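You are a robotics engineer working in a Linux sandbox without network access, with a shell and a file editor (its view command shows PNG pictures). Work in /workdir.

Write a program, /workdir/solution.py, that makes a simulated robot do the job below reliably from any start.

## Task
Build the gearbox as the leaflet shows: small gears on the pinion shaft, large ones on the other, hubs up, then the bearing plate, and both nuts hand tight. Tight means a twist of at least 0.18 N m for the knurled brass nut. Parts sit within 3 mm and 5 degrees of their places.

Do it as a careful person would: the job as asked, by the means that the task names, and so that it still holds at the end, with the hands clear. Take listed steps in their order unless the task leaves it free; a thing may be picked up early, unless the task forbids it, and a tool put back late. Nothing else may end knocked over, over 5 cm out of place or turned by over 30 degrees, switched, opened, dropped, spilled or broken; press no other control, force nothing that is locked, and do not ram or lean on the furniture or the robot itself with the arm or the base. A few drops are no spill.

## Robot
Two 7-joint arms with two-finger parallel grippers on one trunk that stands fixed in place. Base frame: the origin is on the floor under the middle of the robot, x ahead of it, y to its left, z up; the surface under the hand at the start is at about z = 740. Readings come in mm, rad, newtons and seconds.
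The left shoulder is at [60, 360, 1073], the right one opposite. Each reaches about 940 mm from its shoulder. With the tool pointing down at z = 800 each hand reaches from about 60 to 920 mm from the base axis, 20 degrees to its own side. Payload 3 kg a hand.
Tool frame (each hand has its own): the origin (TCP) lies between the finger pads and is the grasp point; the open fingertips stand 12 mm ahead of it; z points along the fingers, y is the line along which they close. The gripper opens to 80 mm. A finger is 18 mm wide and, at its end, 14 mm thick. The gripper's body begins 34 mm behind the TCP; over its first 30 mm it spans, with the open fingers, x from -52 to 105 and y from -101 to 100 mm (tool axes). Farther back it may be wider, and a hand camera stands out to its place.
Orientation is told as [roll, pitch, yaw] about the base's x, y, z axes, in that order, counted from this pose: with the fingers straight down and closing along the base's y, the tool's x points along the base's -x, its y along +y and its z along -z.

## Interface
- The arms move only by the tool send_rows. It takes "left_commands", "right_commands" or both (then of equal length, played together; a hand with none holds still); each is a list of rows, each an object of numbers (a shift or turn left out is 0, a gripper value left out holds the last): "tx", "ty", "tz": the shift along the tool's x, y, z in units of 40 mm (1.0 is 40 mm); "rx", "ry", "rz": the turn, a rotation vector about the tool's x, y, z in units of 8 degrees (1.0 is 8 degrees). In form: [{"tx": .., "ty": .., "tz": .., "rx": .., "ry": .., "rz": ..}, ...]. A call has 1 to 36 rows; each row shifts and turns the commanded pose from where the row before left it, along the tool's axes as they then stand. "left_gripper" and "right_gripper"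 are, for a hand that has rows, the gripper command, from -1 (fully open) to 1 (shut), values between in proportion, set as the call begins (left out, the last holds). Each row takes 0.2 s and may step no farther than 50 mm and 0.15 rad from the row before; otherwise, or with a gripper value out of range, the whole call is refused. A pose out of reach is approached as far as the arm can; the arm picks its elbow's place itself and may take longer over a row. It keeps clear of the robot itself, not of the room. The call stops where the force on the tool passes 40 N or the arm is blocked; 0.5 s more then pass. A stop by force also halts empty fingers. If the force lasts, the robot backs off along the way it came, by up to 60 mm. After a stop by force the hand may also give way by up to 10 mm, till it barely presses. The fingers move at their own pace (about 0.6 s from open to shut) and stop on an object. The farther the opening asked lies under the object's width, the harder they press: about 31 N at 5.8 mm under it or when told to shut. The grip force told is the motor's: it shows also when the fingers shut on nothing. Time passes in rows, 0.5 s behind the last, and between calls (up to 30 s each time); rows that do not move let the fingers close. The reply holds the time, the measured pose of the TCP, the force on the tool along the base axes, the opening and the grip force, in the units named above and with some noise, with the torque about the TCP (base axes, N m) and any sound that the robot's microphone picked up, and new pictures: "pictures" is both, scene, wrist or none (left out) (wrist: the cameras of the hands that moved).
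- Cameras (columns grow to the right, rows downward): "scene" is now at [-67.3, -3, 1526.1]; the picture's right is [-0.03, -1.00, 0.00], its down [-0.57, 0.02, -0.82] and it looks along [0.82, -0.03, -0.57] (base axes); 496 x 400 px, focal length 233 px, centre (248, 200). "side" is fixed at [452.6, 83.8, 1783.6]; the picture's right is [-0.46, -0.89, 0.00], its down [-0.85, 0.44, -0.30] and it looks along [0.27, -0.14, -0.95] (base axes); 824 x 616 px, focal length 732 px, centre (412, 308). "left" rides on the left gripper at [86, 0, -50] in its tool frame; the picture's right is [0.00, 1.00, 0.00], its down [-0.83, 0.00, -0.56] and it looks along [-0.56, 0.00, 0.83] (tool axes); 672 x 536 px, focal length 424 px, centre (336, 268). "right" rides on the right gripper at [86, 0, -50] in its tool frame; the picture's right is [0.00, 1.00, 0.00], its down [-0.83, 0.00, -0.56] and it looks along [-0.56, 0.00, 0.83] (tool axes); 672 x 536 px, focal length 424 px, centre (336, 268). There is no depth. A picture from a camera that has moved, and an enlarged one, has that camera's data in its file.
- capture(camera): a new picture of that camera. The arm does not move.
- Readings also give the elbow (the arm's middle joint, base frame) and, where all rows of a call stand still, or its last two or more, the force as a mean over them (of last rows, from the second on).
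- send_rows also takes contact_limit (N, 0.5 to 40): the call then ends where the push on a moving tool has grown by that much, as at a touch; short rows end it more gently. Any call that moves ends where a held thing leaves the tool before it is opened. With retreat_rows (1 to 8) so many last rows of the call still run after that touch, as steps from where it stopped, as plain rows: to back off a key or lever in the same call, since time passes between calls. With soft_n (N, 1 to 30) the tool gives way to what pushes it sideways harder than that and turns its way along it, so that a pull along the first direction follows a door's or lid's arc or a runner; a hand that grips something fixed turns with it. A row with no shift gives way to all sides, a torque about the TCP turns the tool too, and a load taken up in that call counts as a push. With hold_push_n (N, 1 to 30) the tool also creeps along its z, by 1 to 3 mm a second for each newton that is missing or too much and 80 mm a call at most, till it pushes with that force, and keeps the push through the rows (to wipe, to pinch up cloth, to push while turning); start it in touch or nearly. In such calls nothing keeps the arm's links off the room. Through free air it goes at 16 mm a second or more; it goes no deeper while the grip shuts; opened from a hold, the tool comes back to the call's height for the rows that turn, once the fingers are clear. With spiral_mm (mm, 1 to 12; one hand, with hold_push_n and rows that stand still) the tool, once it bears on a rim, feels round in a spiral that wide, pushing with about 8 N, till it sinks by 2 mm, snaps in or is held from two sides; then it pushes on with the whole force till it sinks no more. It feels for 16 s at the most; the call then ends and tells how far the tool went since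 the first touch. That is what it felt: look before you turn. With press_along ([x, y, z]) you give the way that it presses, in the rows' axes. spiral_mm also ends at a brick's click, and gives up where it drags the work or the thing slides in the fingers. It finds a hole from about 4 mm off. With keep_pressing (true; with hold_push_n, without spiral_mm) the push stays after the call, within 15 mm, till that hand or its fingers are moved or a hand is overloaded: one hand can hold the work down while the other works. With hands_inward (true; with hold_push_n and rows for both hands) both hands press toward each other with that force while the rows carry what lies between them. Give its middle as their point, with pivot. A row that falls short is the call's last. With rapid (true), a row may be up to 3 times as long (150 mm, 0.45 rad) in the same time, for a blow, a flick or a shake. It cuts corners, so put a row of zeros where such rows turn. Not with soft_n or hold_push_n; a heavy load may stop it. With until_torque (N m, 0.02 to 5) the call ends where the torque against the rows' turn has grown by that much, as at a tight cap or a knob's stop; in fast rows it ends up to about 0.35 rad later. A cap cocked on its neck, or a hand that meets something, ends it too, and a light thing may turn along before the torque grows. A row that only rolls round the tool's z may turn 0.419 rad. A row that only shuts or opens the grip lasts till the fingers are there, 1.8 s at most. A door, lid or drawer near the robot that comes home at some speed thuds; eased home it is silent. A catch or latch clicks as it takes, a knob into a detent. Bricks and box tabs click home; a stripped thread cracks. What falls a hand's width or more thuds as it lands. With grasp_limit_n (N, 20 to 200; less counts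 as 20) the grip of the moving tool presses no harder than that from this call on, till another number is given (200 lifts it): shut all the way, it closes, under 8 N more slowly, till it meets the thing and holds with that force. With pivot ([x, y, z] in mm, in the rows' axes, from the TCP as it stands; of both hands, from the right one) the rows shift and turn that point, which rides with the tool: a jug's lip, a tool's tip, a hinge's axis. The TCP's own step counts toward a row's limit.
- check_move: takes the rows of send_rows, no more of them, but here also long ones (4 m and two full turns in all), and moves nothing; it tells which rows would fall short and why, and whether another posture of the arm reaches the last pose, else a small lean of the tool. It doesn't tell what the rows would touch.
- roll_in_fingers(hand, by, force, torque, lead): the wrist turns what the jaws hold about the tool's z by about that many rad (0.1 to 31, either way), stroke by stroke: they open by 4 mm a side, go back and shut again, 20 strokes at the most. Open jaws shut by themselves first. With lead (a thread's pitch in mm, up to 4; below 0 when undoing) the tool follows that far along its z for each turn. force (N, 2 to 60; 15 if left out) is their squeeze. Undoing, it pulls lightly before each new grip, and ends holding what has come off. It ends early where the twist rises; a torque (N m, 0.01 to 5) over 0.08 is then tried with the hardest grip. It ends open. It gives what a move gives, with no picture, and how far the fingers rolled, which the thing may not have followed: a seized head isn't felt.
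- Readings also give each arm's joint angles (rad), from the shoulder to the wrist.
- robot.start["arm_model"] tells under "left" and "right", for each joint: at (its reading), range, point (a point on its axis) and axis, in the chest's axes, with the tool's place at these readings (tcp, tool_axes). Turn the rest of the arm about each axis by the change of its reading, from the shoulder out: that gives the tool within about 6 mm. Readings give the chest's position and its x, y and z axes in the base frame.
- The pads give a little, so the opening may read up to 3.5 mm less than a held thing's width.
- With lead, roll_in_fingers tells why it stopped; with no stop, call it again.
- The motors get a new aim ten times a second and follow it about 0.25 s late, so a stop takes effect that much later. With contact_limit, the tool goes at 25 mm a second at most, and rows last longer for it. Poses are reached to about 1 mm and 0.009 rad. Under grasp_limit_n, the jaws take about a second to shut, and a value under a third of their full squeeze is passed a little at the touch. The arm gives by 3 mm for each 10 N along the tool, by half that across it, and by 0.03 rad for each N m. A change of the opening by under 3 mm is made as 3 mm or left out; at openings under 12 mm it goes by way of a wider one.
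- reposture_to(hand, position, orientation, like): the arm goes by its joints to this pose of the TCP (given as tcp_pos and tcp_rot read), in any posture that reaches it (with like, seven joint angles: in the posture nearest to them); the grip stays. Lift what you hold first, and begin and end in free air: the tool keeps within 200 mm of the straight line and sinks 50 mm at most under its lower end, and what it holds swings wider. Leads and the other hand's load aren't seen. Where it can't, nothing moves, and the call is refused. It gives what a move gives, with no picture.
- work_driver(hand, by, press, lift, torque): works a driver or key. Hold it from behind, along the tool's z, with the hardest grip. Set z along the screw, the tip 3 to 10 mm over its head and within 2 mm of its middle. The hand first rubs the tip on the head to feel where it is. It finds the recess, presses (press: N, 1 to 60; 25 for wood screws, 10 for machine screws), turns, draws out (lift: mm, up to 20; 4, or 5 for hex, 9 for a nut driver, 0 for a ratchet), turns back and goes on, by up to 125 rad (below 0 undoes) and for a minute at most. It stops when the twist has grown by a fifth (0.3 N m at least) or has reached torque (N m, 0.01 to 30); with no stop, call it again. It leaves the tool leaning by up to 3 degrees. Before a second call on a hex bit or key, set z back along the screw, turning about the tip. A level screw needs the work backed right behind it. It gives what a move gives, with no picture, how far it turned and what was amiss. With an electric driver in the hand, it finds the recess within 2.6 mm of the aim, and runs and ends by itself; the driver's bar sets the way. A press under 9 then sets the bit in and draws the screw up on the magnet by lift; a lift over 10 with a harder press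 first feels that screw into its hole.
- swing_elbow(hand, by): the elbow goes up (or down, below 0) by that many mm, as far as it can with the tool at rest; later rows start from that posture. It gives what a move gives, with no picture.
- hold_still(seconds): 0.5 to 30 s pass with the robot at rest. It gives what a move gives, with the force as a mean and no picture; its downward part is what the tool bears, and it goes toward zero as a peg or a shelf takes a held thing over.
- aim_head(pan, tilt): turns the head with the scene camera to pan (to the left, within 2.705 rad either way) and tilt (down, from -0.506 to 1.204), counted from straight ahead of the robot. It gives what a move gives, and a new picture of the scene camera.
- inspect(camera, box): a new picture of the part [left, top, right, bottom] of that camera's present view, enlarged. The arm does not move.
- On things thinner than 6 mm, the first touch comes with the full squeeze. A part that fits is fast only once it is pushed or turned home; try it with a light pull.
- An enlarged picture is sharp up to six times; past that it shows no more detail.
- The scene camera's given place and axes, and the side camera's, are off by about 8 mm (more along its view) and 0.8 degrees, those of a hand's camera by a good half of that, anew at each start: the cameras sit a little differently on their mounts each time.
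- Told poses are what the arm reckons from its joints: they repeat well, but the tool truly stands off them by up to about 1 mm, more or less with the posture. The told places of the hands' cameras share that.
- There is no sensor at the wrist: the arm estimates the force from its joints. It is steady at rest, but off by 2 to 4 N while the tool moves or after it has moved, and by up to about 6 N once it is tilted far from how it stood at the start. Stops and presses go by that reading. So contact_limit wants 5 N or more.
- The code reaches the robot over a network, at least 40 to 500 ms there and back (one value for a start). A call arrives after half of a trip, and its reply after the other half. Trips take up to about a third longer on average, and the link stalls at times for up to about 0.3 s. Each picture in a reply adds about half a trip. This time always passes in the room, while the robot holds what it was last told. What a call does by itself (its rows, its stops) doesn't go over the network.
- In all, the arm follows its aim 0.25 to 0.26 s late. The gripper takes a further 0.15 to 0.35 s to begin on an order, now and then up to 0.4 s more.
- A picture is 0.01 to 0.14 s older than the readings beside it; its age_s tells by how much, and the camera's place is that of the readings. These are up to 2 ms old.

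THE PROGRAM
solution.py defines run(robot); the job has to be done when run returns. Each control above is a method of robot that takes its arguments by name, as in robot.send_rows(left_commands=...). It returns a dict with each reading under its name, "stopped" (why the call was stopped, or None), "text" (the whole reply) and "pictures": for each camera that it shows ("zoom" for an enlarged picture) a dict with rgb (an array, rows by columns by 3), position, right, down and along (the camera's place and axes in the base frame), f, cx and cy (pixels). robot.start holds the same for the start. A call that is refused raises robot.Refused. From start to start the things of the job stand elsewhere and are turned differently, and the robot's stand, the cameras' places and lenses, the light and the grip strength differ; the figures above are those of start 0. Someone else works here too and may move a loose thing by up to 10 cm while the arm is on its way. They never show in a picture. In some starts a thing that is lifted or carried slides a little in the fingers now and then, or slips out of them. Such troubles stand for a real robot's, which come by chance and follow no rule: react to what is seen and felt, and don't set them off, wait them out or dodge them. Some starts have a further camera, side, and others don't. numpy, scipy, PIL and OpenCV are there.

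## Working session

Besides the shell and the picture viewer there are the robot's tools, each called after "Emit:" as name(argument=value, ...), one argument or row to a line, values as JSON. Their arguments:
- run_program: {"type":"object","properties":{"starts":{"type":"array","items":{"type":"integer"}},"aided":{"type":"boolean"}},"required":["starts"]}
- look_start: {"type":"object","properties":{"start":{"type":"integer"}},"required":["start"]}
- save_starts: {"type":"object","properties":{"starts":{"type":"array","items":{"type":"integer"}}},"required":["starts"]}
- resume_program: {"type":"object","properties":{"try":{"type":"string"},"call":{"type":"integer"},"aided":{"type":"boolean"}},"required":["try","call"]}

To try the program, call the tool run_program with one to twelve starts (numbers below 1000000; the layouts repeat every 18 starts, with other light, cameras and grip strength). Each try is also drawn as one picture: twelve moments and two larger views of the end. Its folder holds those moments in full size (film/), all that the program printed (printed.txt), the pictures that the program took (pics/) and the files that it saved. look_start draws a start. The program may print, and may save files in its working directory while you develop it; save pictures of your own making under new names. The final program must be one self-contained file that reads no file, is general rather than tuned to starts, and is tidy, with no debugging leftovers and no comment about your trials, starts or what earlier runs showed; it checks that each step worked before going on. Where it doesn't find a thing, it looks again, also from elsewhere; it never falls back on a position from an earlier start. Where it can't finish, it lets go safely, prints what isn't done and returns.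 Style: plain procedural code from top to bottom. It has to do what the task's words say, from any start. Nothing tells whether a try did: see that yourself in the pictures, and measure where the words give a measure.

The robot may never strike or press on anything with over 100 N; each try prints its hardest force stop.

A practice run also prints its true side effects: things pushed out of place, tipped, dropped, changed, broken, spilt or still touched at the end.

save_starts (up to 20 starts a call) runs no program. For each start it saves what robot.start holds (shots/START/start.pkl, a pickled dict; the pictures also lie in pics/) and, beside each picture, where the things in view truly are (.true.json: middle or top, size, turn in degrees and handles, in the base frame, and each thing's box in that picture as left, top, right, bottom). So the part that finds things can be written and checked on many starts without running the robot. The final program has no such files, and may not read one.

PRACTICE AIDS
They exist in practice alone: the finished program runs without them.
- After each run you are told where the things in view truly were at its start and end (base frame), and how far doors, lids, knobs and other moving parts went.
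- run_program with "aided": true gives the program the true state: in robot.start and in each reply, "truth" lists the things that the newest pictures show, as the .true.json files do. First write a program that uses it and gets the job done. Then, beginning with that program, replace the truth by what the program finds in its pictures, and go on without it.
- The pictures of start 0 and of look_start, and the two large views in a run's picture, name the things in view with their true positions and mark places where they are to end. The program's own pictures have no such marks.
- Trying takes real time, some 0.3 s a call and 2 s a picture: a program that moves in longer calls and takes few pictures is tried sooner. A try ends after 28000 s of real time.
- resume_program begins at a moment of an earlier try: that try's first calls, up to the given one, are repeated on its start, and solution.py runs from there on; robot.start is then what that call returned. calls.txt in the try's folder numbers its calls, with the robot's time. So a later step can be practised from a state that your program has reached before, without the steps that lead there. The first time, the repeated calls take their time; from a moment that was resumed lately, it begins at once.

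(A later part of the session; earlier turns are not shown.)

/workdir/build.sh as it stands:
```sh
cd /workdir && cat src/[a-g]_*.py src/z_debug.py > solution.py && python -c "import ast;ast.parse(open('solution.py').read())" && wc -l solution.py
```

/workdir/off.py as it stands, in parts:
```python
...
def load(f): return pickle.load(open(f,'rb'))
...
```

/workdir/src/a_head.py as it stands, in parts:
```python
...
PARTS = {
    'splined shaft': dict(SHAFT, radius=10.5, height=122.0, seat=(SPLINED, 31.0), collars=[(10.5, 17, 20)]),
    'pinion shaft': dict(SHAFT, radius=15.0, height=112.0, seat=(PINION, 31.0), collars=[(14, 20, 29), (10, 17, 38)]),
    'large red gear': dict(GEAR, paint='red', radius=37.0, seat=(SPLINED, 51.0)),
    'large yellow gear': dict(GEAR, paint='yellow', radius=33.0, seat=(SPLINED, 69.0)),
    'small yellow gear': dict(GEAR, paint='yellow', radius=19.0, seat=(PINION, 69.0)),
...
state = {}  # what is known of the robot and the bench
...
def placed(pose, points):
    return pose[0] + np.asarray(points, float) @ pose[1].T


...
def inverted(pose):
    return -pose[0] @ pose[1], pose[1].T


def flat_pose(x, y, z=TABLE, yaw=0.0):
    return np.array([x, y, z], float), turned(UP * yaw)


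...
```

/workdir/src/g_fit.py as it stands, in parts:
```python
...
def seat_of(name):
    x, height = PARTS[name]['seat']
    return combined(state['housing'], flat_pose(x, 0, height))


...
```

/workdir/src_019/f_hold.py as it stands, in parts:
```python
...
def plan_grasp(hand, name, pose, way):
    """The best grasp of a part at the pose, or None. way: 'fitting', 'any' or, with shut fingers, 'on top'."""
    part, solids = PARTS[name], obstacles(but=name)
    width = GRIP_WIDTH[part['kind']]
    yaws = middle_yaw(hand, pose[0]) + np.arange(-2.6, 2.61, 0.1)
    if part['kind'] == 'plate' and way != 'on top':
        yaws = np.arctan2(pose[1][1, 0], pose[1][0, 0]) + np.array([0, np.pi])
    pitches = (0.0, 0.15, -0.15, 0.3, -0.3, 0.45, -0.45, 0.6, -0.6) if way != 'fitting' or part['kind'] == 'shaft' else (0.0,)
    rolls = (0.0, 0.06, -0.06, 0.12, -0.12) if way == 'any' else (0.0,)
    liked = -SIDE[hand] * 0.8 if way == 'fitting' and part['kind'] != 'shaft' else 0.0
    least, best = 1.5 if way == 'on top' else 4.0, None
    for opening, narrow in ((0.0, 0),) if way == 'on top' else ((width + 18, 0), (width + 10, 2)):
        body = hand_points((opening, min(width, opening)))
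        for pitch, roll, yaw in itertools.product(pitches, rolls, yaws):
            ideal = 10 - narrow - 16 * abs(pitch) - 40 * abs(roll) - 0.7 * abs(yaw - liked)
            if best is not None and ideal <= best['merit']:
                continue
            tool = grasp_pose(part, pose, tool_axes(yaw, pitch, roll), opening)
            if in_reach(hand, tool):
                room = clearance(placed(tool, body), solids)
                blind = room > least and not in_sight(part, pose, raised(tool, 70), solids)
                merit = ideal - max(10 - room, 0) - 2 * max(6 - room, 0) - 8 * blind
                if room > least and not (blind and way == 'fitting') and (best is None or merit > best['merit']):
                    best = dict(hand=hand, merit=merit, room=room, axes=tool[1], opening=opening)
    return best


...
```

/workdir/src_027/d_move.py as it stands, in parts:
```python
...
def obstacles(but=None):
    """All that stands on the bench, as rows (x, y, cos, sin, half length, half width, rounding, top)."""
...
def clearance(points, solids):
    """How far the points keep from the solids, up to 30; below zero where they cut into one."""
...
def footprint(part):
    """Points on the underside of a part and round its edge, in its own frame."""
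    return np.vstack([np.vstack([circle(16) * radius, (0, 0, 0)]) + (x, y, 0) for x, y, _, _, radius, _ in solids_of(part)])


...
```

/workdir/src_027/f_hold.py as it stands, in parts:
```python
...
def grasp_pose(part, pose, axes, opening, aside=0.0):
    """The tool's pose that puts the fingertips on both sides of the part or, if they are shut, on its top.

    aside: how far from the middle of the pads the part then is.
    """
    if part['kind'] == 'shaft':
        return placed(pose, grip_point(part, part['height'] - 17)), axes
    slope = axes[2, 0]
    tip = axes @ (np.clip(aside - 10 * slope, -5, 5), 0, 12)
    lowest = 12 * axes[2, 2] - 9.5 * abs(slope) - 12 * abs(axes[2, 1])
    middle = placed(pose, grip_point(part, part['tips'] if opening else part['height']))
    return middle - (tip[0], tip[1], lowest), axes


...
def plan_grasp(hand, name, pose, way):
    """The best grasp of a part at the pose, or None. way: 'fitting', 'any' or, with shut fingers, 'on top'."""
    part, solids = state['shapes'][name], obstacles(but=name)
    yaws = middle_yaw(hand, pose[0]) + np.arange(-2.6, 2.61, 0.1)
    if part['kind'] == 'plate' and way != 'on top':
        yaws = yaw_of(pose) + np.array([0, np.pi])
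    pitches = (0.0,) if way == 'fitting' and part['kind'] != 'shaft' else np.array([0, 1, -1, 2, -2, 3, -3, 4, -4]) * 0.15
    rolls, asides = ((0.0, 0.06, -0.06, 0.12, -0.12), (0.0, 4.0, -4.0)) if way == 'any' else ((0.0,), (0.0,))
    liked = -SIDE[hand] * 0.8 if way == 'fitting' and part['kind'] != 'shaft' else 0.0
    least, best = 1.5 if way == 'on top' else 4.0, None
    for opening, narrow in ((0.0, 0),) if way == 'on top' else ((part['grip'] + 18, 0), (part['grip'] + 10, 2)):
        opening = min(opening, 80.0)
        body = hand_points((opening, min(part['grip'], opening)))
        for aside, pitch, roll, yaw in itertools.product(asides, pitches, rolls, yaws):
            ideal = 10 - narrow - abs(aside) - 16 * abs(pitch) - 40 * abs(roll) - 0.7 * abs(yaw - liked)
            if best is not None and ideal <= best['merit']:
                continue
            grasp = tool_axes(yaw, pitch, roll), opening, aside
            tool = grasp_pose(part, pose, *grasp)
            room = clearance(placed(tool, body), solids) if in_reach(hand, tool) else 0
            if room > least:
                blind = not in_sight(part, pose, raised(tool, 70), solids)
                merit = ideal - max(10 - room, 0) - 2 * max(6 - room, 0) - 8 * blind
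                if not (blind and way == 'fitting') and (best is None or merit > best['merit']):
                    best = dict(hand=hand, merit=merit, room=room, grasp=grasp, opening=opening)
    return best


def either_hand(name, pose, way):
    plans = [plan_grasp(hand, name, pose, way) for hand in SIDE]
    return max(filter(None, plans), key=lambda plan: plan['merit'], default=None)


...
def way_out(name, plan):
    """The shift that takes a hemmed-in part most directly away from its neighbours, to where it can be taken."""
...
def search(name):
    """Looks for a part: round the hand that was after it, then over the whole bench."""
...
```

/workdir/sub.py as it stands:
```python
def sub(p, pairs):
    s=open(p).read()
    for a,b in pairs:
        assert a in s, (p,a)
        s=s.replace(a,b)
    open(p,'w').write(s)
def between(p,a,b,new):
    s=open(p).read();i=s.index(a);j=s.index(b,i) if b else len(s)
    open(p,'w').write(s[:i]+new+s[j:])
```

```bash
cd /workdir && ls runs | tr '\n' ' ' | cut -c1-3500; echo; grep -l LOST runs/*/log.txt | while read f; do echo "$f: $(grep LOST $f | cut -c1-200 | head -3)"; done | head -50
```

```text
002_start1 003_start0 004_start0 005_start0 006_start0 007_start0 008_start0 009_start0 010_start0 011_start1 011_start13 011_start2 011_start3 011_start4 011_start5 011_start6 011_start7 012_start1 013_start1 014_start1 014_start2 014_start3 014_start4 014_start5 014_start6 014_start7 014_start8 015_start1 015_start11 015_start6 015_start8 016_start8 017_start10 017_start12 017_start13 017_start14 017_start15 017_start16 017_start17 017_start19 017_start24 017_start9 018_start13 019_start13 020_start13 020_start19 020_start24 021_start12 022_start19 022_start3 022_start8 023_start19 023_start8 024_start8 025_start12 026_start0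 026_start13 026_start2 026_start4 026_start6 026_start9 027_start100 027_start101 027_start102 027_start103 027_start104 027_start105 027_start106 027_start107 027_start108 027_start109 028_start13 029_start110 029_start111 029_start112 029_start113 029_start114 029_start115 029_start116 029_start117 029_start118 029_start119 029_start120 029_start121 030_start112 031_start111 031_start112 031_start116 032_start112 033_start112 034_start112 035_start112 036_start112 037_start112 038_start112 039_start112 040_start111 041_start111 042_start111 043_start111 044_start111 045_start111 046_start111 047_start111 048_start111 049_start111 050_start111 051_start111 

runs/014_start2/log.txt: 820 #315 LOST second nut [630.1 110.2 770.3] ((knurled brass  (632.0 109.0 747.0) 0) (knurled brass  (760.0 -148.0 881.0) 0))
runs/014_start3/log.txt: 133 #83 LOST large red gear [616.1 -287.7 846.6] ((large red mark (617.0 -286.0 749.0) 0))
392 #236 LOST small blue gear [571.2 208.2 788.1] ((large blue mar (760.0 -94.0 854.0) 0) (small blue mar (571.0 208.0 749.0) 0))
runs/015_start1/log.txt: 238 #113 LOST large yellow gear [610.2 99.1 787.2] ((large yellow m (610.0 99.0 749.0) 0) (small yellow m (629.0 -318.0 749.0) 0))
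297 #142 LOST small yellow gear [628.4 -318.9 871.8] ((large yellow m (760.0 -94.0 818.0) 0) (small yellow m (637.0 -327.0 749.0) 0))
355 #171 LOST large green gear [779.0 -244.8 875.6] ((large green ma (776.0 -242.0 749.0) 0) (small green ma (581.0 186.0 749.0) 0))
runs/015_start11/log.txt: 418 #227 LOST bearing plate [589.4 -77.1 782.3] ((bearing plate (590.0 -82.0 746.0) 0))
683 #282 LOST second nut [867.9 151.2 781.7] ((knurled brass  (760.0 -148.0 881.0) 0) (knurled brass  (868.0 150.0 747.0) 0))
700 #293 LOST second nut [867.2 150.6 783.8] ((knurled brass  (760.0 -148.0 881.0) 0) (knurled brass  (869.0 149.0 747.0) 0))
runs/017_start12/log.txt: 298 #147 LOST large green gear [760.4 -94.1 929.1] ((large green ma (670.0 -195.0 749.0) 180) (small green ma (645.0 173.0 749.0) 0))
runs/017_start16/log.txt: 456 #223 LOST small blue gear [579.6 189.1 786.9] ((large blue mar (760.0 -94.0 854.0) 0) (small blue mar (580.0 190.0 749.0) 0))
runs/017_start24/log.txt: 319 #184 LOST large blue gear [728.6 -348.2 912.6] ((large blue mar (731.0 -349.0 749.0) 0) (small blue mar (592.0 286.0 749.0) 0))
365 #212 LOST small blue gear [592.0 285.9 787.6] ((large blue mar (760.0 -94.0 854.0) 0) (small blue mar (592.0 284.0 749.0) 0))
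runs/020_start24/log.txt: 317 #185 LOST large blue gear [728.5 -347.3 883.4] ((large blue mar (729.0 -345.0 749.0) 0) (small blue mar (592.0 286.0 749.0) 0))
runs/022_start3/log.txt: 666 #353 LOST large green gear [713.0 -126.0 930.1] ((large green ma (593.0 -143.0 749.0) 178) (small green ma (594.0 200.0 749.0) 0))
721 #379 LOST large green gear [569.9 -220.1 789.6] ((large green ma (442.0 -712.0 9.00) 0) (small green ma (594.0 200.0 749.0) 0))
runs/031_start112/log.txt: 127 #67 LOST pinion shaft [868.2 -232.1 967.8] ((pinion shaft (789.0 -265.0 752.0) 95) (splined shaft (760.0 -94.0 832.0) 0) (shaft block (854.0 -262.0 752.0) 0))
```

```bash
cd /workdir && ls runs/029_start116 runs/029_start116/film | head -40; head -c 1500 runs/029_start116/calls.txt; echo; for d in runs/027* runs/029*; do echo $d $(wc -l < $d/calls.txt) $(tail -1 $d/calls.txt | cut -c1-60) $(cat $d/printed.txt | head -c 100); done
```

```text
runs/029_start116:
calls.txt
film
film.png
pics
printed.txt
solution.py

runs/029_start116/film:
00_0s.png
01_33s.png
02_58s.png
03_98s.png
04_138s.png
05_173s.png
06_247s.png
07_307s.png
08_428s.png
09_668s.png
10_763s.png
11_883s.png
1 2.7 s send_rows
2 5.2 s send_rows
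3 6.2 s send_rows
4 7.9 s send_rows
5 9.0 s send_rows
6 10.6 s send_rows
7 11.6 s send_rows
8 14.6 s send_rows
9 15.7 s send_rows
10 18.7 s send_rows
11 19.7 s send_rows
12 22.3 s send_rows
13 23.4 s send_rows
14 27.4 s send_rows
15 28.4 s send_rows
16 31.5 s send_rows
17 32.5 s send_rows
18 35.8 s send_rows
19 38.9 s send_rows
20 39.9 s send_rows
21 41.1 s send_rows
22 42.1 s send_rows
23 45.2 s send_rows
24 46.2 s send_rows
25 49.2 s send_rows
26 50.2 s send_rows
27 52.8 s send_rows
28 53.9 s send_rows
29 57.9 s send_rows
30 58.9 s send_rows
31 62.8 s send_rows
32 63.8 s send_rows
33 67.2 s send_rows
34 68.3 s send_rows
35 72.3 s send_rows
36 75.0 s send_rows
37 76.1 s send_rows
38 78.5 s send_rows
39 79.5 s send_rows
40 81.8 s send_rows
41 82.8 s send_rows
42 85.5 s send_rows
43 86.5 s send_rows
44 89.5 s send_rows
45 91.1 s send_rows
46 92.8 s send_rows
47 93.8 s send_rows
48 98.2 s send_rows
49 99.2 s send_rows
50 100.4 s send_rows
51 103.0 s send_rows
52 104.2 s send_rows
53 105.5 s send_rows
54 106.7 s send_rows
55 109.5 s send_rows
56 110.5 s send_rows
57 112.4 s send_rows
58 113.5 s send_rows
59 116.1 s send_rows
60 117.1 s send_rows
61 120.3 s send_rows
62 121.8 s send_rows
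63 123.4 s send_rows
64 124.4 s send_rows
65 128.8 s send_rows
66 129.9 s send_rows
67 131.1 s send_rows
68 133.3 s send_rows
69 135.2 s send_rows
70 136.5 s send_rows
71 138.3 s send_rows
72 141.1 s send_rows
73 142.1 s send_rows
74 144.9 s send_rows
75 146.0 
runs/027_start100 340 340 972.7 s send_rows
runs/027_start101 315 315 941.8 s send_rows
runs/027_start102 316 316 1003.3 s send_rows
runs/027_start103 312 312 880.2 s send_rows
runs/027_start104 315 315 903.5 s send_rows
runs/027_start105 360 360 1154.3 s send_rows
runs/027_start106 342 342 1139.5 s send_rows
runs/027_start107 377 377 1025.6 s send_rows
runs/027_start108 320 320 1084.8 s send_rows
runs/027_start109 317 317 1088.7 s send_rows
runs/029_start110 308 308 1011.6 s send_rows
runs/029_start111 301 301 1127.5 s send_rows
runs/029_start112 325 325 1073.1 s send_rows Stopped, as the second nut does not go home. Not fitted: second nut
runs/029_start113 298 298 927.2 s send_rows
runs/029_start114 337 337 1023.0 s send_rows
runs/029_start115 322 322 927.0 s send_rows
runs/029_start116 295 295 882.6 s send_rows Stopped, as the second nut could not be taken. Not fitted: second nut
runs/029_start117 307 307 1116.3 s send_rows
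runs/029_start118 334 334 1078.5 s send_rows
runs/029_start119 349 349 1227.8 s send_rows
runs/029_start120 316 316 926.0 s send_rows
runs/029_start121 314 314 1029.3 s send_rows
```

```bash
cd /workdir && tail -30 runs/031_start116/log.txt | cut -c1-220; ls runs/031_start116/pics | tail -12; ls runs/031_start116/*.pkl | tail
```

```text
617 #266   roll 0.250 7.00 None 18.85 [760.1 -148.6 896.5] None
688 #268   roll 0.250 3.25 None 18.85 [760.5 -148.7 892.2] None
709 #270    STOP roll_in_fingers the twist at the wrist rose to the torque asked for ((480.3 399.3 999.3) (759.9 -148.5 894.9))
709 #271   roll 0.250 -0.500 the twist at the wrist rose to the torque asked for 0.698 [759.9 -148.5 894.9] (((760.0 -148.0 881.0) 29.0))
716 #273   last None 0.593 [759.5 -148.3 894.9] (((760.0 -148.0 881.0) 28.0))
721 #276   seated first nut 0.596 -0.592 (((688.0 13.00 747.0) 21.0 0) ((760.0 -148.0 881.0) 28.0 0))
721 #276 drag second nut None
736 #278 search second nut right ((715.8 -148.5 950) 0.008 -0.300) True
736 #278 drag second nut None
749 #280 search second nut right ((716.5 -149.0 950) 0.009 -0.300) True
749 #280 drag second nut None
763 #282 search second nut right ((716.5 -149.0 950) 0.008 -0.300) True
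763 #282 drag second nut None
777 #284 search second nut right ((716.4 -149.0 950) 0.008 -0.300) True
777 #284 drag second nut None
790 #286 search second nut right ((716.4 -149.0 950) 0.008 -0.300) True
790 #286 drag second nut None
804 #288 search second nut right ((716.4 -148.9 950) 0.008 -0.300) True
804 #288 drag second nut None
818 #290 search second nut right ((716.6 -148.7 950) 0.009 -0.300) True
818 #290 drag second nut None
831 #292 search second nut right ((716.6 -148.7 950) 0.009 -0.300) True
831 #292 drag second nut None
844 #294 search second nut right ((716.4 -148.9 950) 0.009 -0.300) True
844 #294 drag second nut None
858 #296 search second nut right ((716.4 -148.9 950) 0.009 -0.300) True
858 #296 drag second nut None
871 #298 search second nut right ((716.4 -148.9 950) 0.009 -0.300) True
871 #298 drag second nut None
871 #299 FAILED the second nut could not be taken ((pinion shaft (760.0 -46.0 827.0) 0) (splined shaft (760.0 -94.0 832.0) 0) (large red mark (760.0 -94.0 800.0) 0) (large yellow m (760.0 -94.0 818.0) 0) (small yellow m 
341_right.json
341_right.png
343_right.json
343_right.png
345_right.json
345_right.png
347_right.json
347_right.png
350_right.json
350_right.png
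351_scene.json
351_scene.png
runs/031_start116/v0138_unseen.pkl
runs/031_start116/v0257_hold.pkl
```

View /workdir/runs/031_start116/pics/350_right.png

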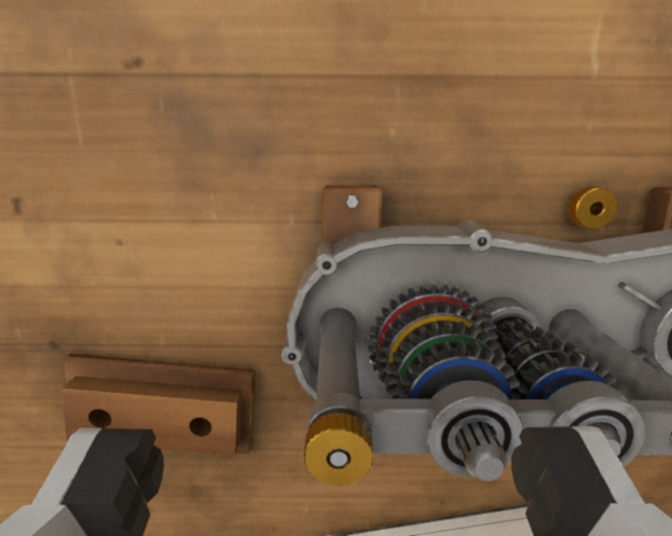

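```bash
cd /workdir && python - <<'E'
exec(open('sub.py').read())
sub('src/f_hold.py',[
("""    slope = axes[2, 0]
    tip = axes @ (np.clip(aside - 10 * slope, -5, 5), 0, 12)
""","""    slope, most = axes[2, 0], max(5, abs(aside))
    tip = axes @ (np.clip(aside - 10 * slope, -most, most), 0, 12)
"""),
("""    rolls, asides = ((0.0, 0.06, -0.06, 0.12, -0.12), (0.0, 4.0, -4.0)) if way == 'any' else ((0.0,), (0.0,))
""","""    rolls = (0.0, 0.06, -0.06, 0.12, -0.12) if way == 'any' else (0.0,)
    asides = {'fitting': (0.0,), 'any': (0.0, 4.0, -4.0), 'on top': (0.0, 5.0, -5.0, 9.0, -9.0)}[way]
"""),
])
E
cat > t26.py <<'E'
import sys,time
exec(open('/workdir/off.py').read())
for f in ('d_move','e_survey','f_hold','g_fit'): exec(open(f'/workdir/src/{f}.py').read())
log=lambda *a:None
from multiprocessing import Pool
state.update(housing=flat_pose(760,-94,740,np.pi/2),touches=[],held={},fitted=[],poses={},block=flat_pose(853,-263,740,np.radians(-117)))
state['leaflet']=np.array([(x,y) for x in (905,) for y in np.arange(-150,110,12)])
name=sys.argv[1]
for n in PARTS:
    if n==name: break
    state['poses'][n]=seat_of(n)
part=PARTS[name]
def real_gap(p):
    l=placed(inverted(state['housing']),p)
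    cols=((-22, 62), (0, 62), (22, 61.5), (45, 58.5), (68, 55),(92, 52), (115, 56), (140, 60), (168, 64))
    d=min(np.hypot(l[0]-x,l[1])-r for x,r in cols)
    for x in (-47,164): d=min(d,np.hypot(max(abs(l[0]-x)-15,0),max(abs(l[1])-85,0)))
    return d-part['radius']
def test(p):
    pose=flat_pose(*p)
    g=real_gap(pose[0])
    if g<1: return '#'
    if g>45: return ' '
    if clearance(placed(pose,footprint(part)),obstacles(but=name)[:len(state['leaflet'])])<0: return '#'
    state['poses'][name]=pose
    if plan_grasp('right',name,pose,'fitting'): return '.'
    if either_hand(name,pose,'any'): return 'a'
    plan=either_hand(name,pose,'on top')
    if plan is None: return 'X'
    return 'd' if way_out(name,plan) is not None else 'W'
xs=np.arange(630,890,7.);ys=np.arange(200,-250,-7.)
t=time.time()
with Pool() as P: r=P.map(test,[(x,y) for x in xs for y in ys],chunksize=4)
r=np.array(r).reshape(len(xs),len(ys))
for x,row in list(zip(xs,r))[::-1]: print(int(x),''.join(row))
print(time.time()-t)
E
nproc; timeout 560 python t26.py 'second nut'
```

```text
2
```

```bash
cd /workdir && sed -i 's/if g>45: return/if g>26: return/; s/xs=np.arange(630,890,7.);ys=np.arange(200,-250,-7.)/xs=np.arange(630,890,9.);ys=np.arange(200,-250,-12.)/' t26.py && export OMP_NUM_THREADS=1 OPENBLAS_NUM_THREADS=1 && timeout 570 python t26.py 'second nut'
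```

```text
882          XXXXX             XXXX       
873         XXXXXXX          XXXXXWW      
864        dddXXXXX          XXXWWWWX     
855        dd####XXX   XXXXXXXX####WX     
846       ddd#####XXXXXXXXXXXXX####WW     
837      addd#####XXXXXXXXXXXXX####WW     
828      aad#########X#############WW     
819     aad########################Wda    
810    aaa##########################da    
801    aa###########################da.   
792    aa############################a.   
783    aa############################aa   
774   aaa############################aa   
765   aaa############################aa   
756   aaa############################aa   
747   aaa############################aa   
738    aa############################aa   
729    aa############################aa   
720    aa###########################aa.   
711    aaa##########################a.    
702     aaa########################da.    
693     aaad#########d#############d.     
684      aaad#####ddaaaaddaadd#####a.     
675       ..a#####daaaaaaaaaad#####..     
666        ..####aaa.  .....aaa####..     
657        ........          ........     
648         .......          ........     
639          .....            .....       
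630                                       
558.72252202034
```

```bash
cd /workdir && ls shots | tr '\n' ' '; python - <<'E'
import json,glob
for s in range(18):
    T={}
    for f in glob.glob(f'shots/{s}/pics/*.true.json'):
        d=json.load(open(f))
        d=d if isinstance(d,list) else d.get('things',d)
        for t in d: T[(t['name'],tuple(t.get('centre',t.get('top'))))]=t
    out=[]
    for (n,c),t in T.items():
        if 'nut' in n or 'leaflet' in n or 'block' in n: out.append(f"{n[:7]} {c[0]:.0f},{c[1]:.0f}"+(f" {t.get('size')} {t.get('yaw')}" if 'leaf' in n else ''))
    print(s,sorted(out))
E
```

```text
0 1 10 11 12 13 14 15 16 17 2 3 4 5 6 7 8 9 0 ['knurled 606,116', 'knurled 895,175']
1 ['knurled 580,-33', 'knurled 773,150', 'shaft b 888,-270']
2 ['knurled 663,96', 'knurled 757,246', 'shaft b 854,-297']
3 ['knurled 625,102', 'knurled 706,267']
4 ['knurled 680,125', 'knurled 792,191', 'shaft b 853,-263']
5 ['knurled 652,51', 'knurled 731,281']
6 ['knurled 672,162', 'knurled 842,118', 'shaft b 849,-297']
7 ['knurled 640,29', 'knurled 794,275']
8 ['knurled 688,13', 'knurled 778,220', 'shaft b 838,-279']
9 ['knurled 596,73', 'knurled 831,201']
10 ['knurled 554,-9', 'knurled 870,242']
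11 ['knurled 621,137', 'knurled 866,121']
12 ['knurled 552,4', 'knurled 806,196']
13 ['knurled 606,131', 'knurled 829,134']
14 ['knurled 631,78', 'knurled 699,144']
15 ['knurled 559,71', 'knurled 839,212']
16 ['knurled 615,83', 'knurled 780,267']
17 ['knurled 661,81', 'knurled 844,211']
```

View /workdir/start0/pics/000_side.png

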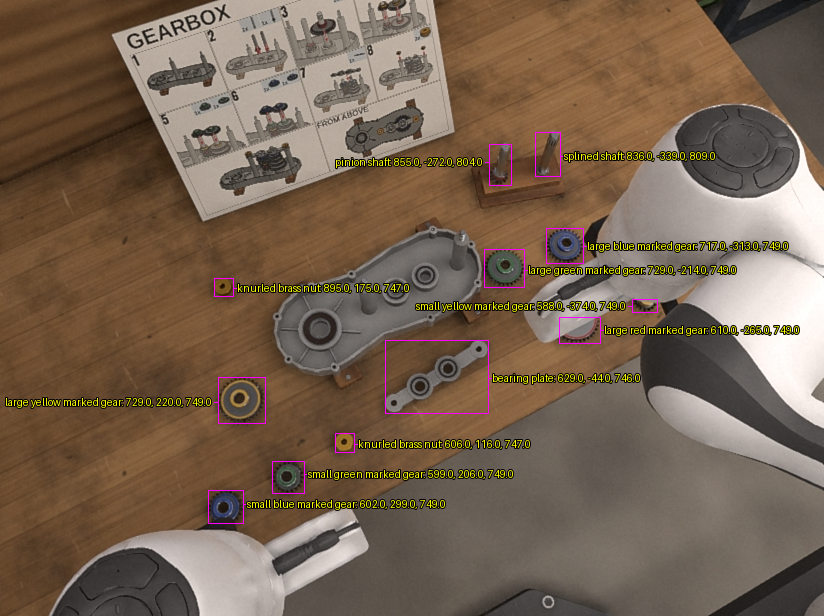

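```bash
cd /workdir && cat shots/6/pics/*scene.true.json | head -c 600; echo; grep -h "^.* poses" runs/0{14,15,17,20,22,31}*/log.txt | wc -l; grep -h "again" runs/0{14,15,17,20,22,26,31}*/log.txt | wc -l
```

```text
{"time_s": 0.0, "things": [{"name": "pinion shaft", "centre": [848.0, -262.0, 804.0], "size": [29.0, 30.0, 112.0], "yaw": -88.0, "tilt": 0, "foot_top_z": [748.0, 860.0], "box": [273, 166, 278, 180]}, {"name": "splined shaft", "centre": [851.0, -332.0, 809.0], "size": [21.0, 21.0, 122.0], "yaw": -88.0, "tilt": 0, "foot_top_z": [748.0, 870.0], "box": [284, 164, 289, 179]}, {"name": "large red marked gear", "centre": [610.0, -239.0, 749.0], "size": [74.0, 74.0, 18.0], "yaw": -86.0, "tilt": 0, "foot_top_z": [740.0, 758.0], "box": [272, 205, 286, 214]}, {"name": "large yellow marked gear", "centre"
31
130
```

```bash
cd /workdir && python - <<'E'
import re,glob,numpy as np
for f in sorted(glob.glob('runs/0*/log.txt')):
    L=open(f).read().split('\n')
    P={}
    lost=set()
    for l in L:
        if ' poses {' in l:
            P={m[0].strip():np.array(m[1].split(),float) for m in re.findall(r'([a-z ]+): \[(.*?)\]',l)}
        m=re.search(r'LOST ([a-z ]+) \[',l)
        if m: lost.add(m[1])
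        m=re.search(r'(put down|drag) ([a-z ]+) ',l)
        if m: lost.add(m[2].strip())
        m=re.search(r'come down (\w+) ([a-z ]+) \[(.*?)\]',l)
        if m and m[2] in P and m[2] not in lost:
            p=np.array(m[3].split(),float)
            if np.hypot(*(p-P[m[2]])[:2])>30 and 'plate' not in m[2] or np.hypot(*(p-P[m[2]])[:2])>50:
                print(f[5:-8],l.split()[0],m[2],P[m[2]][:2].round(),p[:2].round(),np.hypot(*(p-P[m[2]])[:2]).round());lost.add(m[2])
E
```

```text
017_start10 169 large yellow gear [728. 195.] [701. 152.] 52.0
017_start15 174 large yellow gear [746. 202.] [761. 284.] 84.0
017_start24 220 small yellow gear [ 709. -437.] [ 686. -513.] 80.0
023_start8 318 large yellow gear [706. 183.] [673. 140.] 55.0
031_start116 278 large green gear [ 738. -238.] [ 699. -201.] 53.0
```

```bash
cd /workdir && sh build.sh
```

```text
1535 solution.py
```

Emit:
run_program(
  starts=[111,112,116],
  aided=true,
)

```text
start 111: the program ran to its end; ended at 986 s after 319 calls; force stops 0; side effects: none; picture: runs/052_start111/film.png
truly, at the start (base frame, mm): pinion shaft middle [848.0, -287.0, 804.0], turned -105.0 degrees; splined shaft middle [830.0, -354.0, 809.0], turned -105.0 degrees; large red marked gear middle [617.0, -287.0, 749.0], turned -60.0 degrees; large yellow marked gear middle [728.0, 180.0, 749.0], turned -128.0 degrees; small yellow marked gear middle [622.0, -428.0, 749.0], turned 104.0 degrees; large green marked gear middle [728.0, -263.0, 749.0], turned -121.0 degrees; small green marked gear middle [594.0, 200.0, 749.0], turned 121.0 degrees; large blue marked gear middle [698.0, -392.0, 749.0], turned 177.0 degrees; small blue marked gear middle [624.0, 312.0, 749.0], turned 120.0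 degrees; bearing plate middle [589.0, -43.0, 746.0], turned -80.0 degrees; knurled brass nut middle [625.0, 102.0, 747.0], turned -19.0 degrees; knurled brass nut middle [706.0, 267.0, 747.0], turned 18.0 degrees
truly, at the end (base frame, mm): pinion shaft middle [760.0, -46.0, 827.0], turned -103.0 degrees; splined shaft middle [760.0, -94.0, 832.0], turned -104.0 degrees; large red marked gear middle [760.0, -94.0, 800.0], turned -23.0 degrees; large yellow marked gear middle [760.0, -94.0, 818.0], turned -84.0 degrees; small yellow marked gear middle [760.0, -46.0, 818.0], turned 153.0 degrees; large green marked gear middle [760.0, -94.0, 836.0], turned -79.0 degrees; small green marked gear middle [760.0, -46.0, 836.0], turned 155.0 degrees; large blue marked gear middle [760.0, -94.0, 854.0], turned -140.0 degrees; small blue marked gear middle [760.0, -46.0, 854.0], turned 157.0 degrees; bearing plate middle [760.0, -75.0, 870.0], turned -90.0 degrees; knurled brass nut middle [760.0, -148.0, 881.0], turned 21.0 degrees; knurled brass nut middle [760.0, -2.0, 881.0], turned 34.0 degrees; shaft block middle [839.0, -320.0, 752.0], turned -105.0 degrees

start 112: the program ran to its end; ended at 1077 s after 354 calls; force stops 0; side effects: none; picture: runs/052_start112/film.png
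truly, at the start (base frame, mm): pinion shaft middle [869.0, -232.0, 804.0], turned -117.0 degrees; splined shaft middle [837.0, -294.0, 809.0], turned -117.0 degrees; large red marked gear middle [604.0, -246.0, 749.0], turned -57.0 degrees; large yellow marked gear middle [716.0, 205.0, 749.0], turned -122.0 degrees; small yellow marked gear middle [723.0, -315.0, 749.0], turned 101.0 degrees; large green marked gear middle [732.0, -218.0, 749.0], turned -138.0 degrees; small green marked gear middle [574.0, 162.0, 749.0], turned 131.0 degrees; large blue marked gear middle [788.0, -403.0, 749.0], turned 175.0 degrees; small blue marked gear middle [574.0, 254.0, 749.0], turned 152.0 degrees; bearing plate middle [630.0, -28.0, 746.0], turned -104.0 degrees; knurled brass nut middle [680.0, 125.0, 747.0], turned 6.0 degrees; knurled brass nut middle [792.0, 191.0, 747.0], turned -1.0 degrees; shaft block middle [853.0, -263.0, 752.0], turned -117.0 degrees
truly, at the end (base frame, mm): pinion shaft middle [760.0, -46.0, 827.0], turned -121.0 degrees; splined shaft middle [760.0, -94.0, 832.0], turned -119.0 degrees; large red marked gear middle [760.0, -94.0, 800.0], turned -16.0 degrees; large yellow marked gear middle [760.0, -94.0, 818.0], turned -76.0 degrees; small yellow marked gear middle [760.0, -46.0, 818.0], turned 162.0 degrees; large green marked gear middle [760.0, -94.0, 836.0], turned -105.0 degrees; small green marked gear middle [760.0, -46.0, 836.0], turned 173.0 degrees; large blue marked gear middle [760.0, -94.0, 854.0], turned -150.0 degrees; small blue marked gear middle [760.0, -46.0, 854.0], turned -157.0 degrees; bearing plate middle [760.0, -75.0, 870.0], turned -90.0 degrees; knurled brass nut middle [760.0, -148.0, 881.0], turned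 -70.0 degrees; knurled brass nut middle [760.0, -2.0, 881.0], turned 28.0 degrees

start 116: the program ran to its end; ended at 1044 s after 331 calls; force stops 0; side effects: none; picture: runs/052_start116/film.png
truly, at the start (base frame, mm): pinion shaft middle [841.0, -244.0, 804.0], turned -95.0 degrees; splined shaft middle [835.0, -314.0, 809.0], turned -95.0 degrees; large red marked gear middle [622.0, -242.0, 749.0], turned -53.0 degrees; large yellow marked gear middle [706.0, 182.0, 749.0], turned -89.0 degrees; small yellow marked gear middle [623.0, -345.0, 749.0], turned 112.0 degrees; large green marked gear middle [735.0, -238.0, 749.0], turned -161.0 degrees; small green marked gear middle [602.0, 210.0, 749.0], turned 136.0 degrees; large blue marked gear middle [725.0, -377.0, 749.0], turned -157.0 degrees; small blue marked gear middle [716.0, 302.0, 749.0], turned 157.0 degrees; bearing plate middle [573.0, -37.0, 746.0], turned -81.0 degrees; knurled brass nut middle [688.0, 13.0, 747.0], turned 21.0 degrees; knurled brass nut middle [778.0, 220.0, 747.0], turned -13.0 degrees
truly, at the end (base frame, mm): pinion shaft middle [760.0, -46.0, 827.0], turned -96.0 degrees; splined shaft middle [760.0, -94.0, 832.0], turned -96.0 degrees; large red marked gear middle [760.0, -94.0, 800.0], turned -5.0 degrees; large yellow marked gear middle [760.0, -94.0, 818.0], turned -33.0 degrees; small yellow marked gear middle [760.0, -46.0, 818.0], turned 167.0 degrees; large green marked gear middle [760.0, -94.0, 836.0], turned -113.0 degrees; small green marked gear middle [760.0, -46.0, 836.0], turned -173.0 degrees; large blue marked gear middle [760.0, -94.0, 854.0], turned -110.0 degrees; small blue marked gear middle [760.0, -46.0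, 854.0], turned -157.0 degrees; bearing plate middle [760.0, -75.0, 870.0], turned -90.0 degrees; knurled brass nut middle [760.0, -2.0, 881.0], turned 73.0 degrees; knurled brass nut middle [760.0, -148.0, 881.0], turned 21.0 degrees
```

```bash
cd /workdir && for s in 111 112 116; do echo == $s; grep -E "roll|twist|seated .*nut|drag|STOP|inserted .*nut" runs/052_start$s/log.txt | cut -c1-230; done; grep -h "roll" runs/031_start116/log.txt | head -3 | cut -c1-100
```

```text
== 111
544 #243 inserted first nut True 881.8 seat 874.0 entry 890.0 (-0.800 -1.000 0.400) (TRUE (([1.59 -0.247 7.01] 0)))
614 #246   roll 7.81 None 19.02 [759.6 -147.5 898.0] None
686 #248   roll 4.02 None 18.85 [759.4 -148.2 893.6] None
705 #250    STOP roll_in_fingers the twist at the wrist rose to the torque asked for ((479.2 399.6 1000.3) (759.6 -147.6 893.5))
705 #251   roll 0.274 the twist at the wrist rose to the torque asked for 0.035 [759.6 -147.6 893.5] (((760.0 -148.0 881.0) 43.0))
711 #254    STOP send_rows stopped in row 4 (right hand): the torque grew by the amount asked; the commanded pose is now the measured one ((479.2 399.6 1000.3) (759.6 -147.5 893.5))
711 #255   twist 0.240 stopped in row 4 (right hand): the torque grew by the amount 40.1 [759.6 -147.5 893.5] (((760.0 -148.0 881.0) 32.0))
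720 #259    STOP send_rows stopped in row 8 (right hand): the torque grew by the amount asked; the commanded pose is now the measured one ((479.2 399.6 1000.3) (759.6 -147.7 893.8))
720 #260   twist 0.450 stopped in row 8 (right hand): the torque grew by the amount 40.2 [759.6 -147.7 893.8] (((760.0 -148.0 881.0) 21.0))
727 #264   seated first nut 0.654 -0.032 (((760.0 -148.0 881.0) 21.0 0) ((706.0 267.0 747.0) 18.00 0))
799 #296 inserted second nut True 881.8 seat 874.0 entry 890.0 (0.600 1.000 0.400) (TRUE (([0.558 -0.415 8.10] 0)))
867 #299   roll 7.84 None 18.68 [759.3 -1.80 897.8] None
940 #301   roll 4.12 None 18.68 [759.7 -1.70 893.3] None
959 #303    STOP roll_in_fingers the twist at the wrist rose to the torque asked for ((479.8 399.6 999.9) (759.2 -1.80 893.7))
959 #304   roll 0.407 the twist at the wrist rose to the torque asked for 0.367 [759.2 -1.80 893.7] (((760.0 -148.0 881.0) 21.0) ((760.0 -2.00 881.0) 48.0))
965 #307    STOP send_rows stopped in row 3 (right hand): the torque grew by the amount asked; the commanded pose is now the measured one ((479.8 399.6 999.8) (759.6 -2.00 892.9))
965 #308   twist 0.240 stopped in row 3 (right hand): the torque grew by the amount 40.0 [759.6 -2.00 892.9] (((760.0 -148.0 881.0) 21.0) ((760.0 -2.00 881.0) 40.0))
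972 #312    STOP send_rows stopped in row 5 (right hand): the torque grew by the amount asked; the commanded pose is now the measured one ((479.7 399.7 999.9) (759.5 -1.90 894.0))
972 #313   twist 0.450 stopped in row 5 (right hand): the torque grew by the amount 40.1 [759.5 -1.90 894.0] (((760.0 -148.0 881.0) 21.0) ((760.0 -2.00 881.0) 34.0))
980 #317   seated second nut 0.692 -0.257 (((760.0 -148.0 881.0) 21.0 0) ((760.0 -2.00 881.0) 34.0 0))
== 112
163 #80    STOP send_rows stopped in row 3 (right hand): the held thing left the tool; the commanded pose is now the measured one ((480.0 400.0 1000.5) (603.3 -246.2 788.8))
496 #248    STOP send_rows stopped in row 6 (right hand): the held thing left the tool; the commanded pose is now the measured one ((480.0 400.1 999.7) (605.3 0.100 922.5))
558 #279 inserted first nut True 881.9 seat 874.0 entry 890.0 (1.20 0.300 2.10) (TRUE (([0.000 0.076 8.10] 0)))
626 #282   roll 7.88 None 19.02 [760.0 -147.9 897.1] None
702 #284   roll 4.10 None 12.53 [760.2 -148.4 895.3] None
741 #286    STOP roll_in_fingers the twist at the wrist rose to the torque asked for ((480.1 400.0 999.7) (760.4 -148.0 894.2))
741 #287   roll 1.60 the twist at the wrist rose to the torque asked for 5.51 [760.4 -148.0 894.2] (((760.0 -148.0 881.0) -48.0))
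750 #290    STOP send_rows stopped in row 4 (right hand): the torque grew by the amount asked; the commanded pose is now the measured one ((480.1 400.1 999.7) (760.0 -148.0 894.7))
750 #291   twist 0.240 stopped in row 4 (right hand): the torque grew by the amount 39.7 [760.0 -148.0 894.7] (((760.0 -148.0 881.0) -58.0))
757 #295    STOP send_rows stopped in row 8 (right hand): the torque grew by the amount asked; the commanded pose is now the measured one ((480.1 400.0 999.7) (759.9 -148.2 893.0))
757 #296   twist 0.450 stopped in row 8 (right hand): the torque grew by the amount 40.2 [759.9 -148.2 893.0] (((760.0 -148.0 881.0) -70.0))
764 #300   seated first nut 0.654 -0.554 (((760.0 -148.0 881.0) -70.0 0) ((792.0 191.0 747.0) -1.000 0))
822 #327 inserted second nut True 882.5 seat 874.0 entry 890.0 (0.200 0.400 1.90) (TRUE (([-0.329 -0.115 7.90] 0)))
886 #330   roll 8.50 None 13.44 [759.9 -1.90 899.2] None
960 #332   roll 5.83 None 13.46 [759.8 -1.90 895.0] None
1032 #334   roll 3.15 None 10.33 [759.7 -2.00 893.6] None
1048 #336    STOP roll_in_fingers the twist at the wrist rose to the torque asked for ((481.2 400.2 1000.7) (760.0 -2.00 894.7))
1048 #337   roll 1.10 the twist at the wrist rose to the torque asked for 0.367 [760.0 -2.00 894.7] (((760.0 -148.0 881.0) -70.0) ((760.0 -2.00 881.0) 46.0))
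1053 #340    STOP send_rows stopped in row 3 (right hand): the torque grew by the amount asked; the commanded pose is now the measured one ((481.2 400.2 1000.7) (760.1 -1.90 894.3))
1053 #341   twist 0.240 stopped in row 3 (right hand): the torque grew by the amount 40.0 [760.1 -1.90 894.3] (((760.0 -148.0 881.0) -70.0) ((760.0 -2.00 881.0) 38.0))
1062 #345    STOP send_rows stopped in row 14 (right hand): the torque grew by the amount asked; the commanded pose is now the measured one ((481.2 400.2 1000.7) (759.8 -2.00 893.9))
1062 #346   twist 0.450 stopped in row 14 (right hand): the torque grew by the amoun 39.9 [759.8 -2.00 893.9] (((760.0 -148.0 881.0) -70.0) ((760.0 -2.00 881.0) 28.0))
1069 #350   seated second nut 0.442 -0.273 (((760.0 -148.0 881.0) -70.0 0) ((760.0 -2.00 881.0) 28.0 0))
1072 #352   seated second nut 0.596 -0.281 (((760.0 -148.0 881.0) -70.0 0) ((760.0 -2.00 881.0) 28.0 0))
== 116
527 #261 inserted first nut True 886.8 seat 874.0 entry 890.0 (-0.900 -1.30 0.000) (TRUE (([0.222 -0.100 7.40] 0)))
535 #262    STOP send_rows stopped in row 3 (right hand): it sank and bears again, or is held from two sides; the commanded pose is now the measured one ((479.7 399.6 1000.2) (760.4 -148.0 896.5))
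536 #263 inserted first nut True 881.9 seat 874.0 entry 890.0 (-2.20 -0.900 0.600) (TRUE (([0.063 0.370 7.50] 0)))
604 #266   roll 7.88 None 18.85 [760.5 -148.4 896.8] None
672 #268   roll 4.13 None 15.72 [760.2 -148.2 893.2] None
704 #270    STOP roll_in_fingers the twist at the wrist rose to the torque asked for ((479.8 399.5 1000.1) (760.2 -148.5 892.7))
704 #271   roll 1.00 the twist at the wrist rose to the torque asked for 3.14 [760.2 -148.5 892.7] (((760.0 -148.0 881.0) 42.0))
708 #274    STOP send_rows stopped in row 4 (right hand): the torque grew by the amount asked; the commanded pose is now the measured one ((479.8 399.5 1000.1) (760.4 -147.9 893.5))
708 #275   twist 0.240 stopped in row 4 (right hand): the torque grew by the amount 31.6 [760.4 -147.9 893.5] (((760.0 -148.0 881.0) 34.0))
721 #280   twist 0.450 None 32.2 [760.3 -148.2 893.3] (((760.0 -148.0 881.0) 21.0))
727 #284   seated first nut 0.519 -0.426 (((688.0 13.00 747.0) 21.0 0) ((760.0 -148.0 881.0) 21.0 0))
727 #284 drag second nut [-45.0 0.000 0.000]
757 #291   dragged [-42.4 -1.10 -1.30] None
792 #308 inserted second nut True 882.3 seat 874.0 entry 890.0 (-0.700 -1.30 0.900) (TRUE (([-0.204 0.483 7.80] 0)))
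864 #311   roll 8.29 None 13.46 [760.9 -1.90 898.4] None
927 #313   roll 5.61 None 12.39 [760.5 -2.00 897.0] None
1010 #315    STOP roll_in_fingers the twist at the wrist rose to the torque asked for ((479.4 399.2 999.1) (761.0 -2.40 893.7))
1010 #316   roll 3.15 the twist at the wrist rose to the torque asked for 11.61 [761.0 -2.40 893.7] (((760.0 -2.00 881.0) 97.0) ((760.0 -148.0 881.0) 21.0))
1020 #319    STOP send_rows stopped in row 8 (right hand): the torque grew by the amount asked; the commanded pose is now the measured one ((479.3 399.2 999.1) (760.9 -1.60 893.6))
1020 #320   twist 0.240 stopped in row 8 (right hand): the torque grew by the amount 31.5 [760.9 -1.60 893.6] (((760.0 -2.00 881.0) 78.0) ((760.0 -148.0 881.0) 21.0))
1032 #324    STOP send_rows stopped in row 24 (right hand): the torque grew by the amount asked; the commanded pose is now the measured one ((479.3 399.2 999.1) (760.8 -2.00 893.7))
1032 #325   twist 0.450 stopped in row 24 (right hand): the torque grew by the amoun 32.1 [760.8 -2.00 893.7] (((760.0 -2.00 881.0) 73.0) ((760.0 -148.0 881.0) 21.0))
1038 #329   seated second nut 0.558 0.048 (((760.0 -2.00 881.0) 73.0 0) ((760.0 -148.0 881.0) 21.0 0))
617 #266   roll 0.250 7.00 None 18.85 [760.1 -148.6 896.5] None
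688 #268   roll 0.250 3.25 None 18.85 [760.5 -148.7 892.2] None
709 #270    STOP roll_in_fingers the twist at the wrist rose to the torque asked for ((480.3 399.3 9
```

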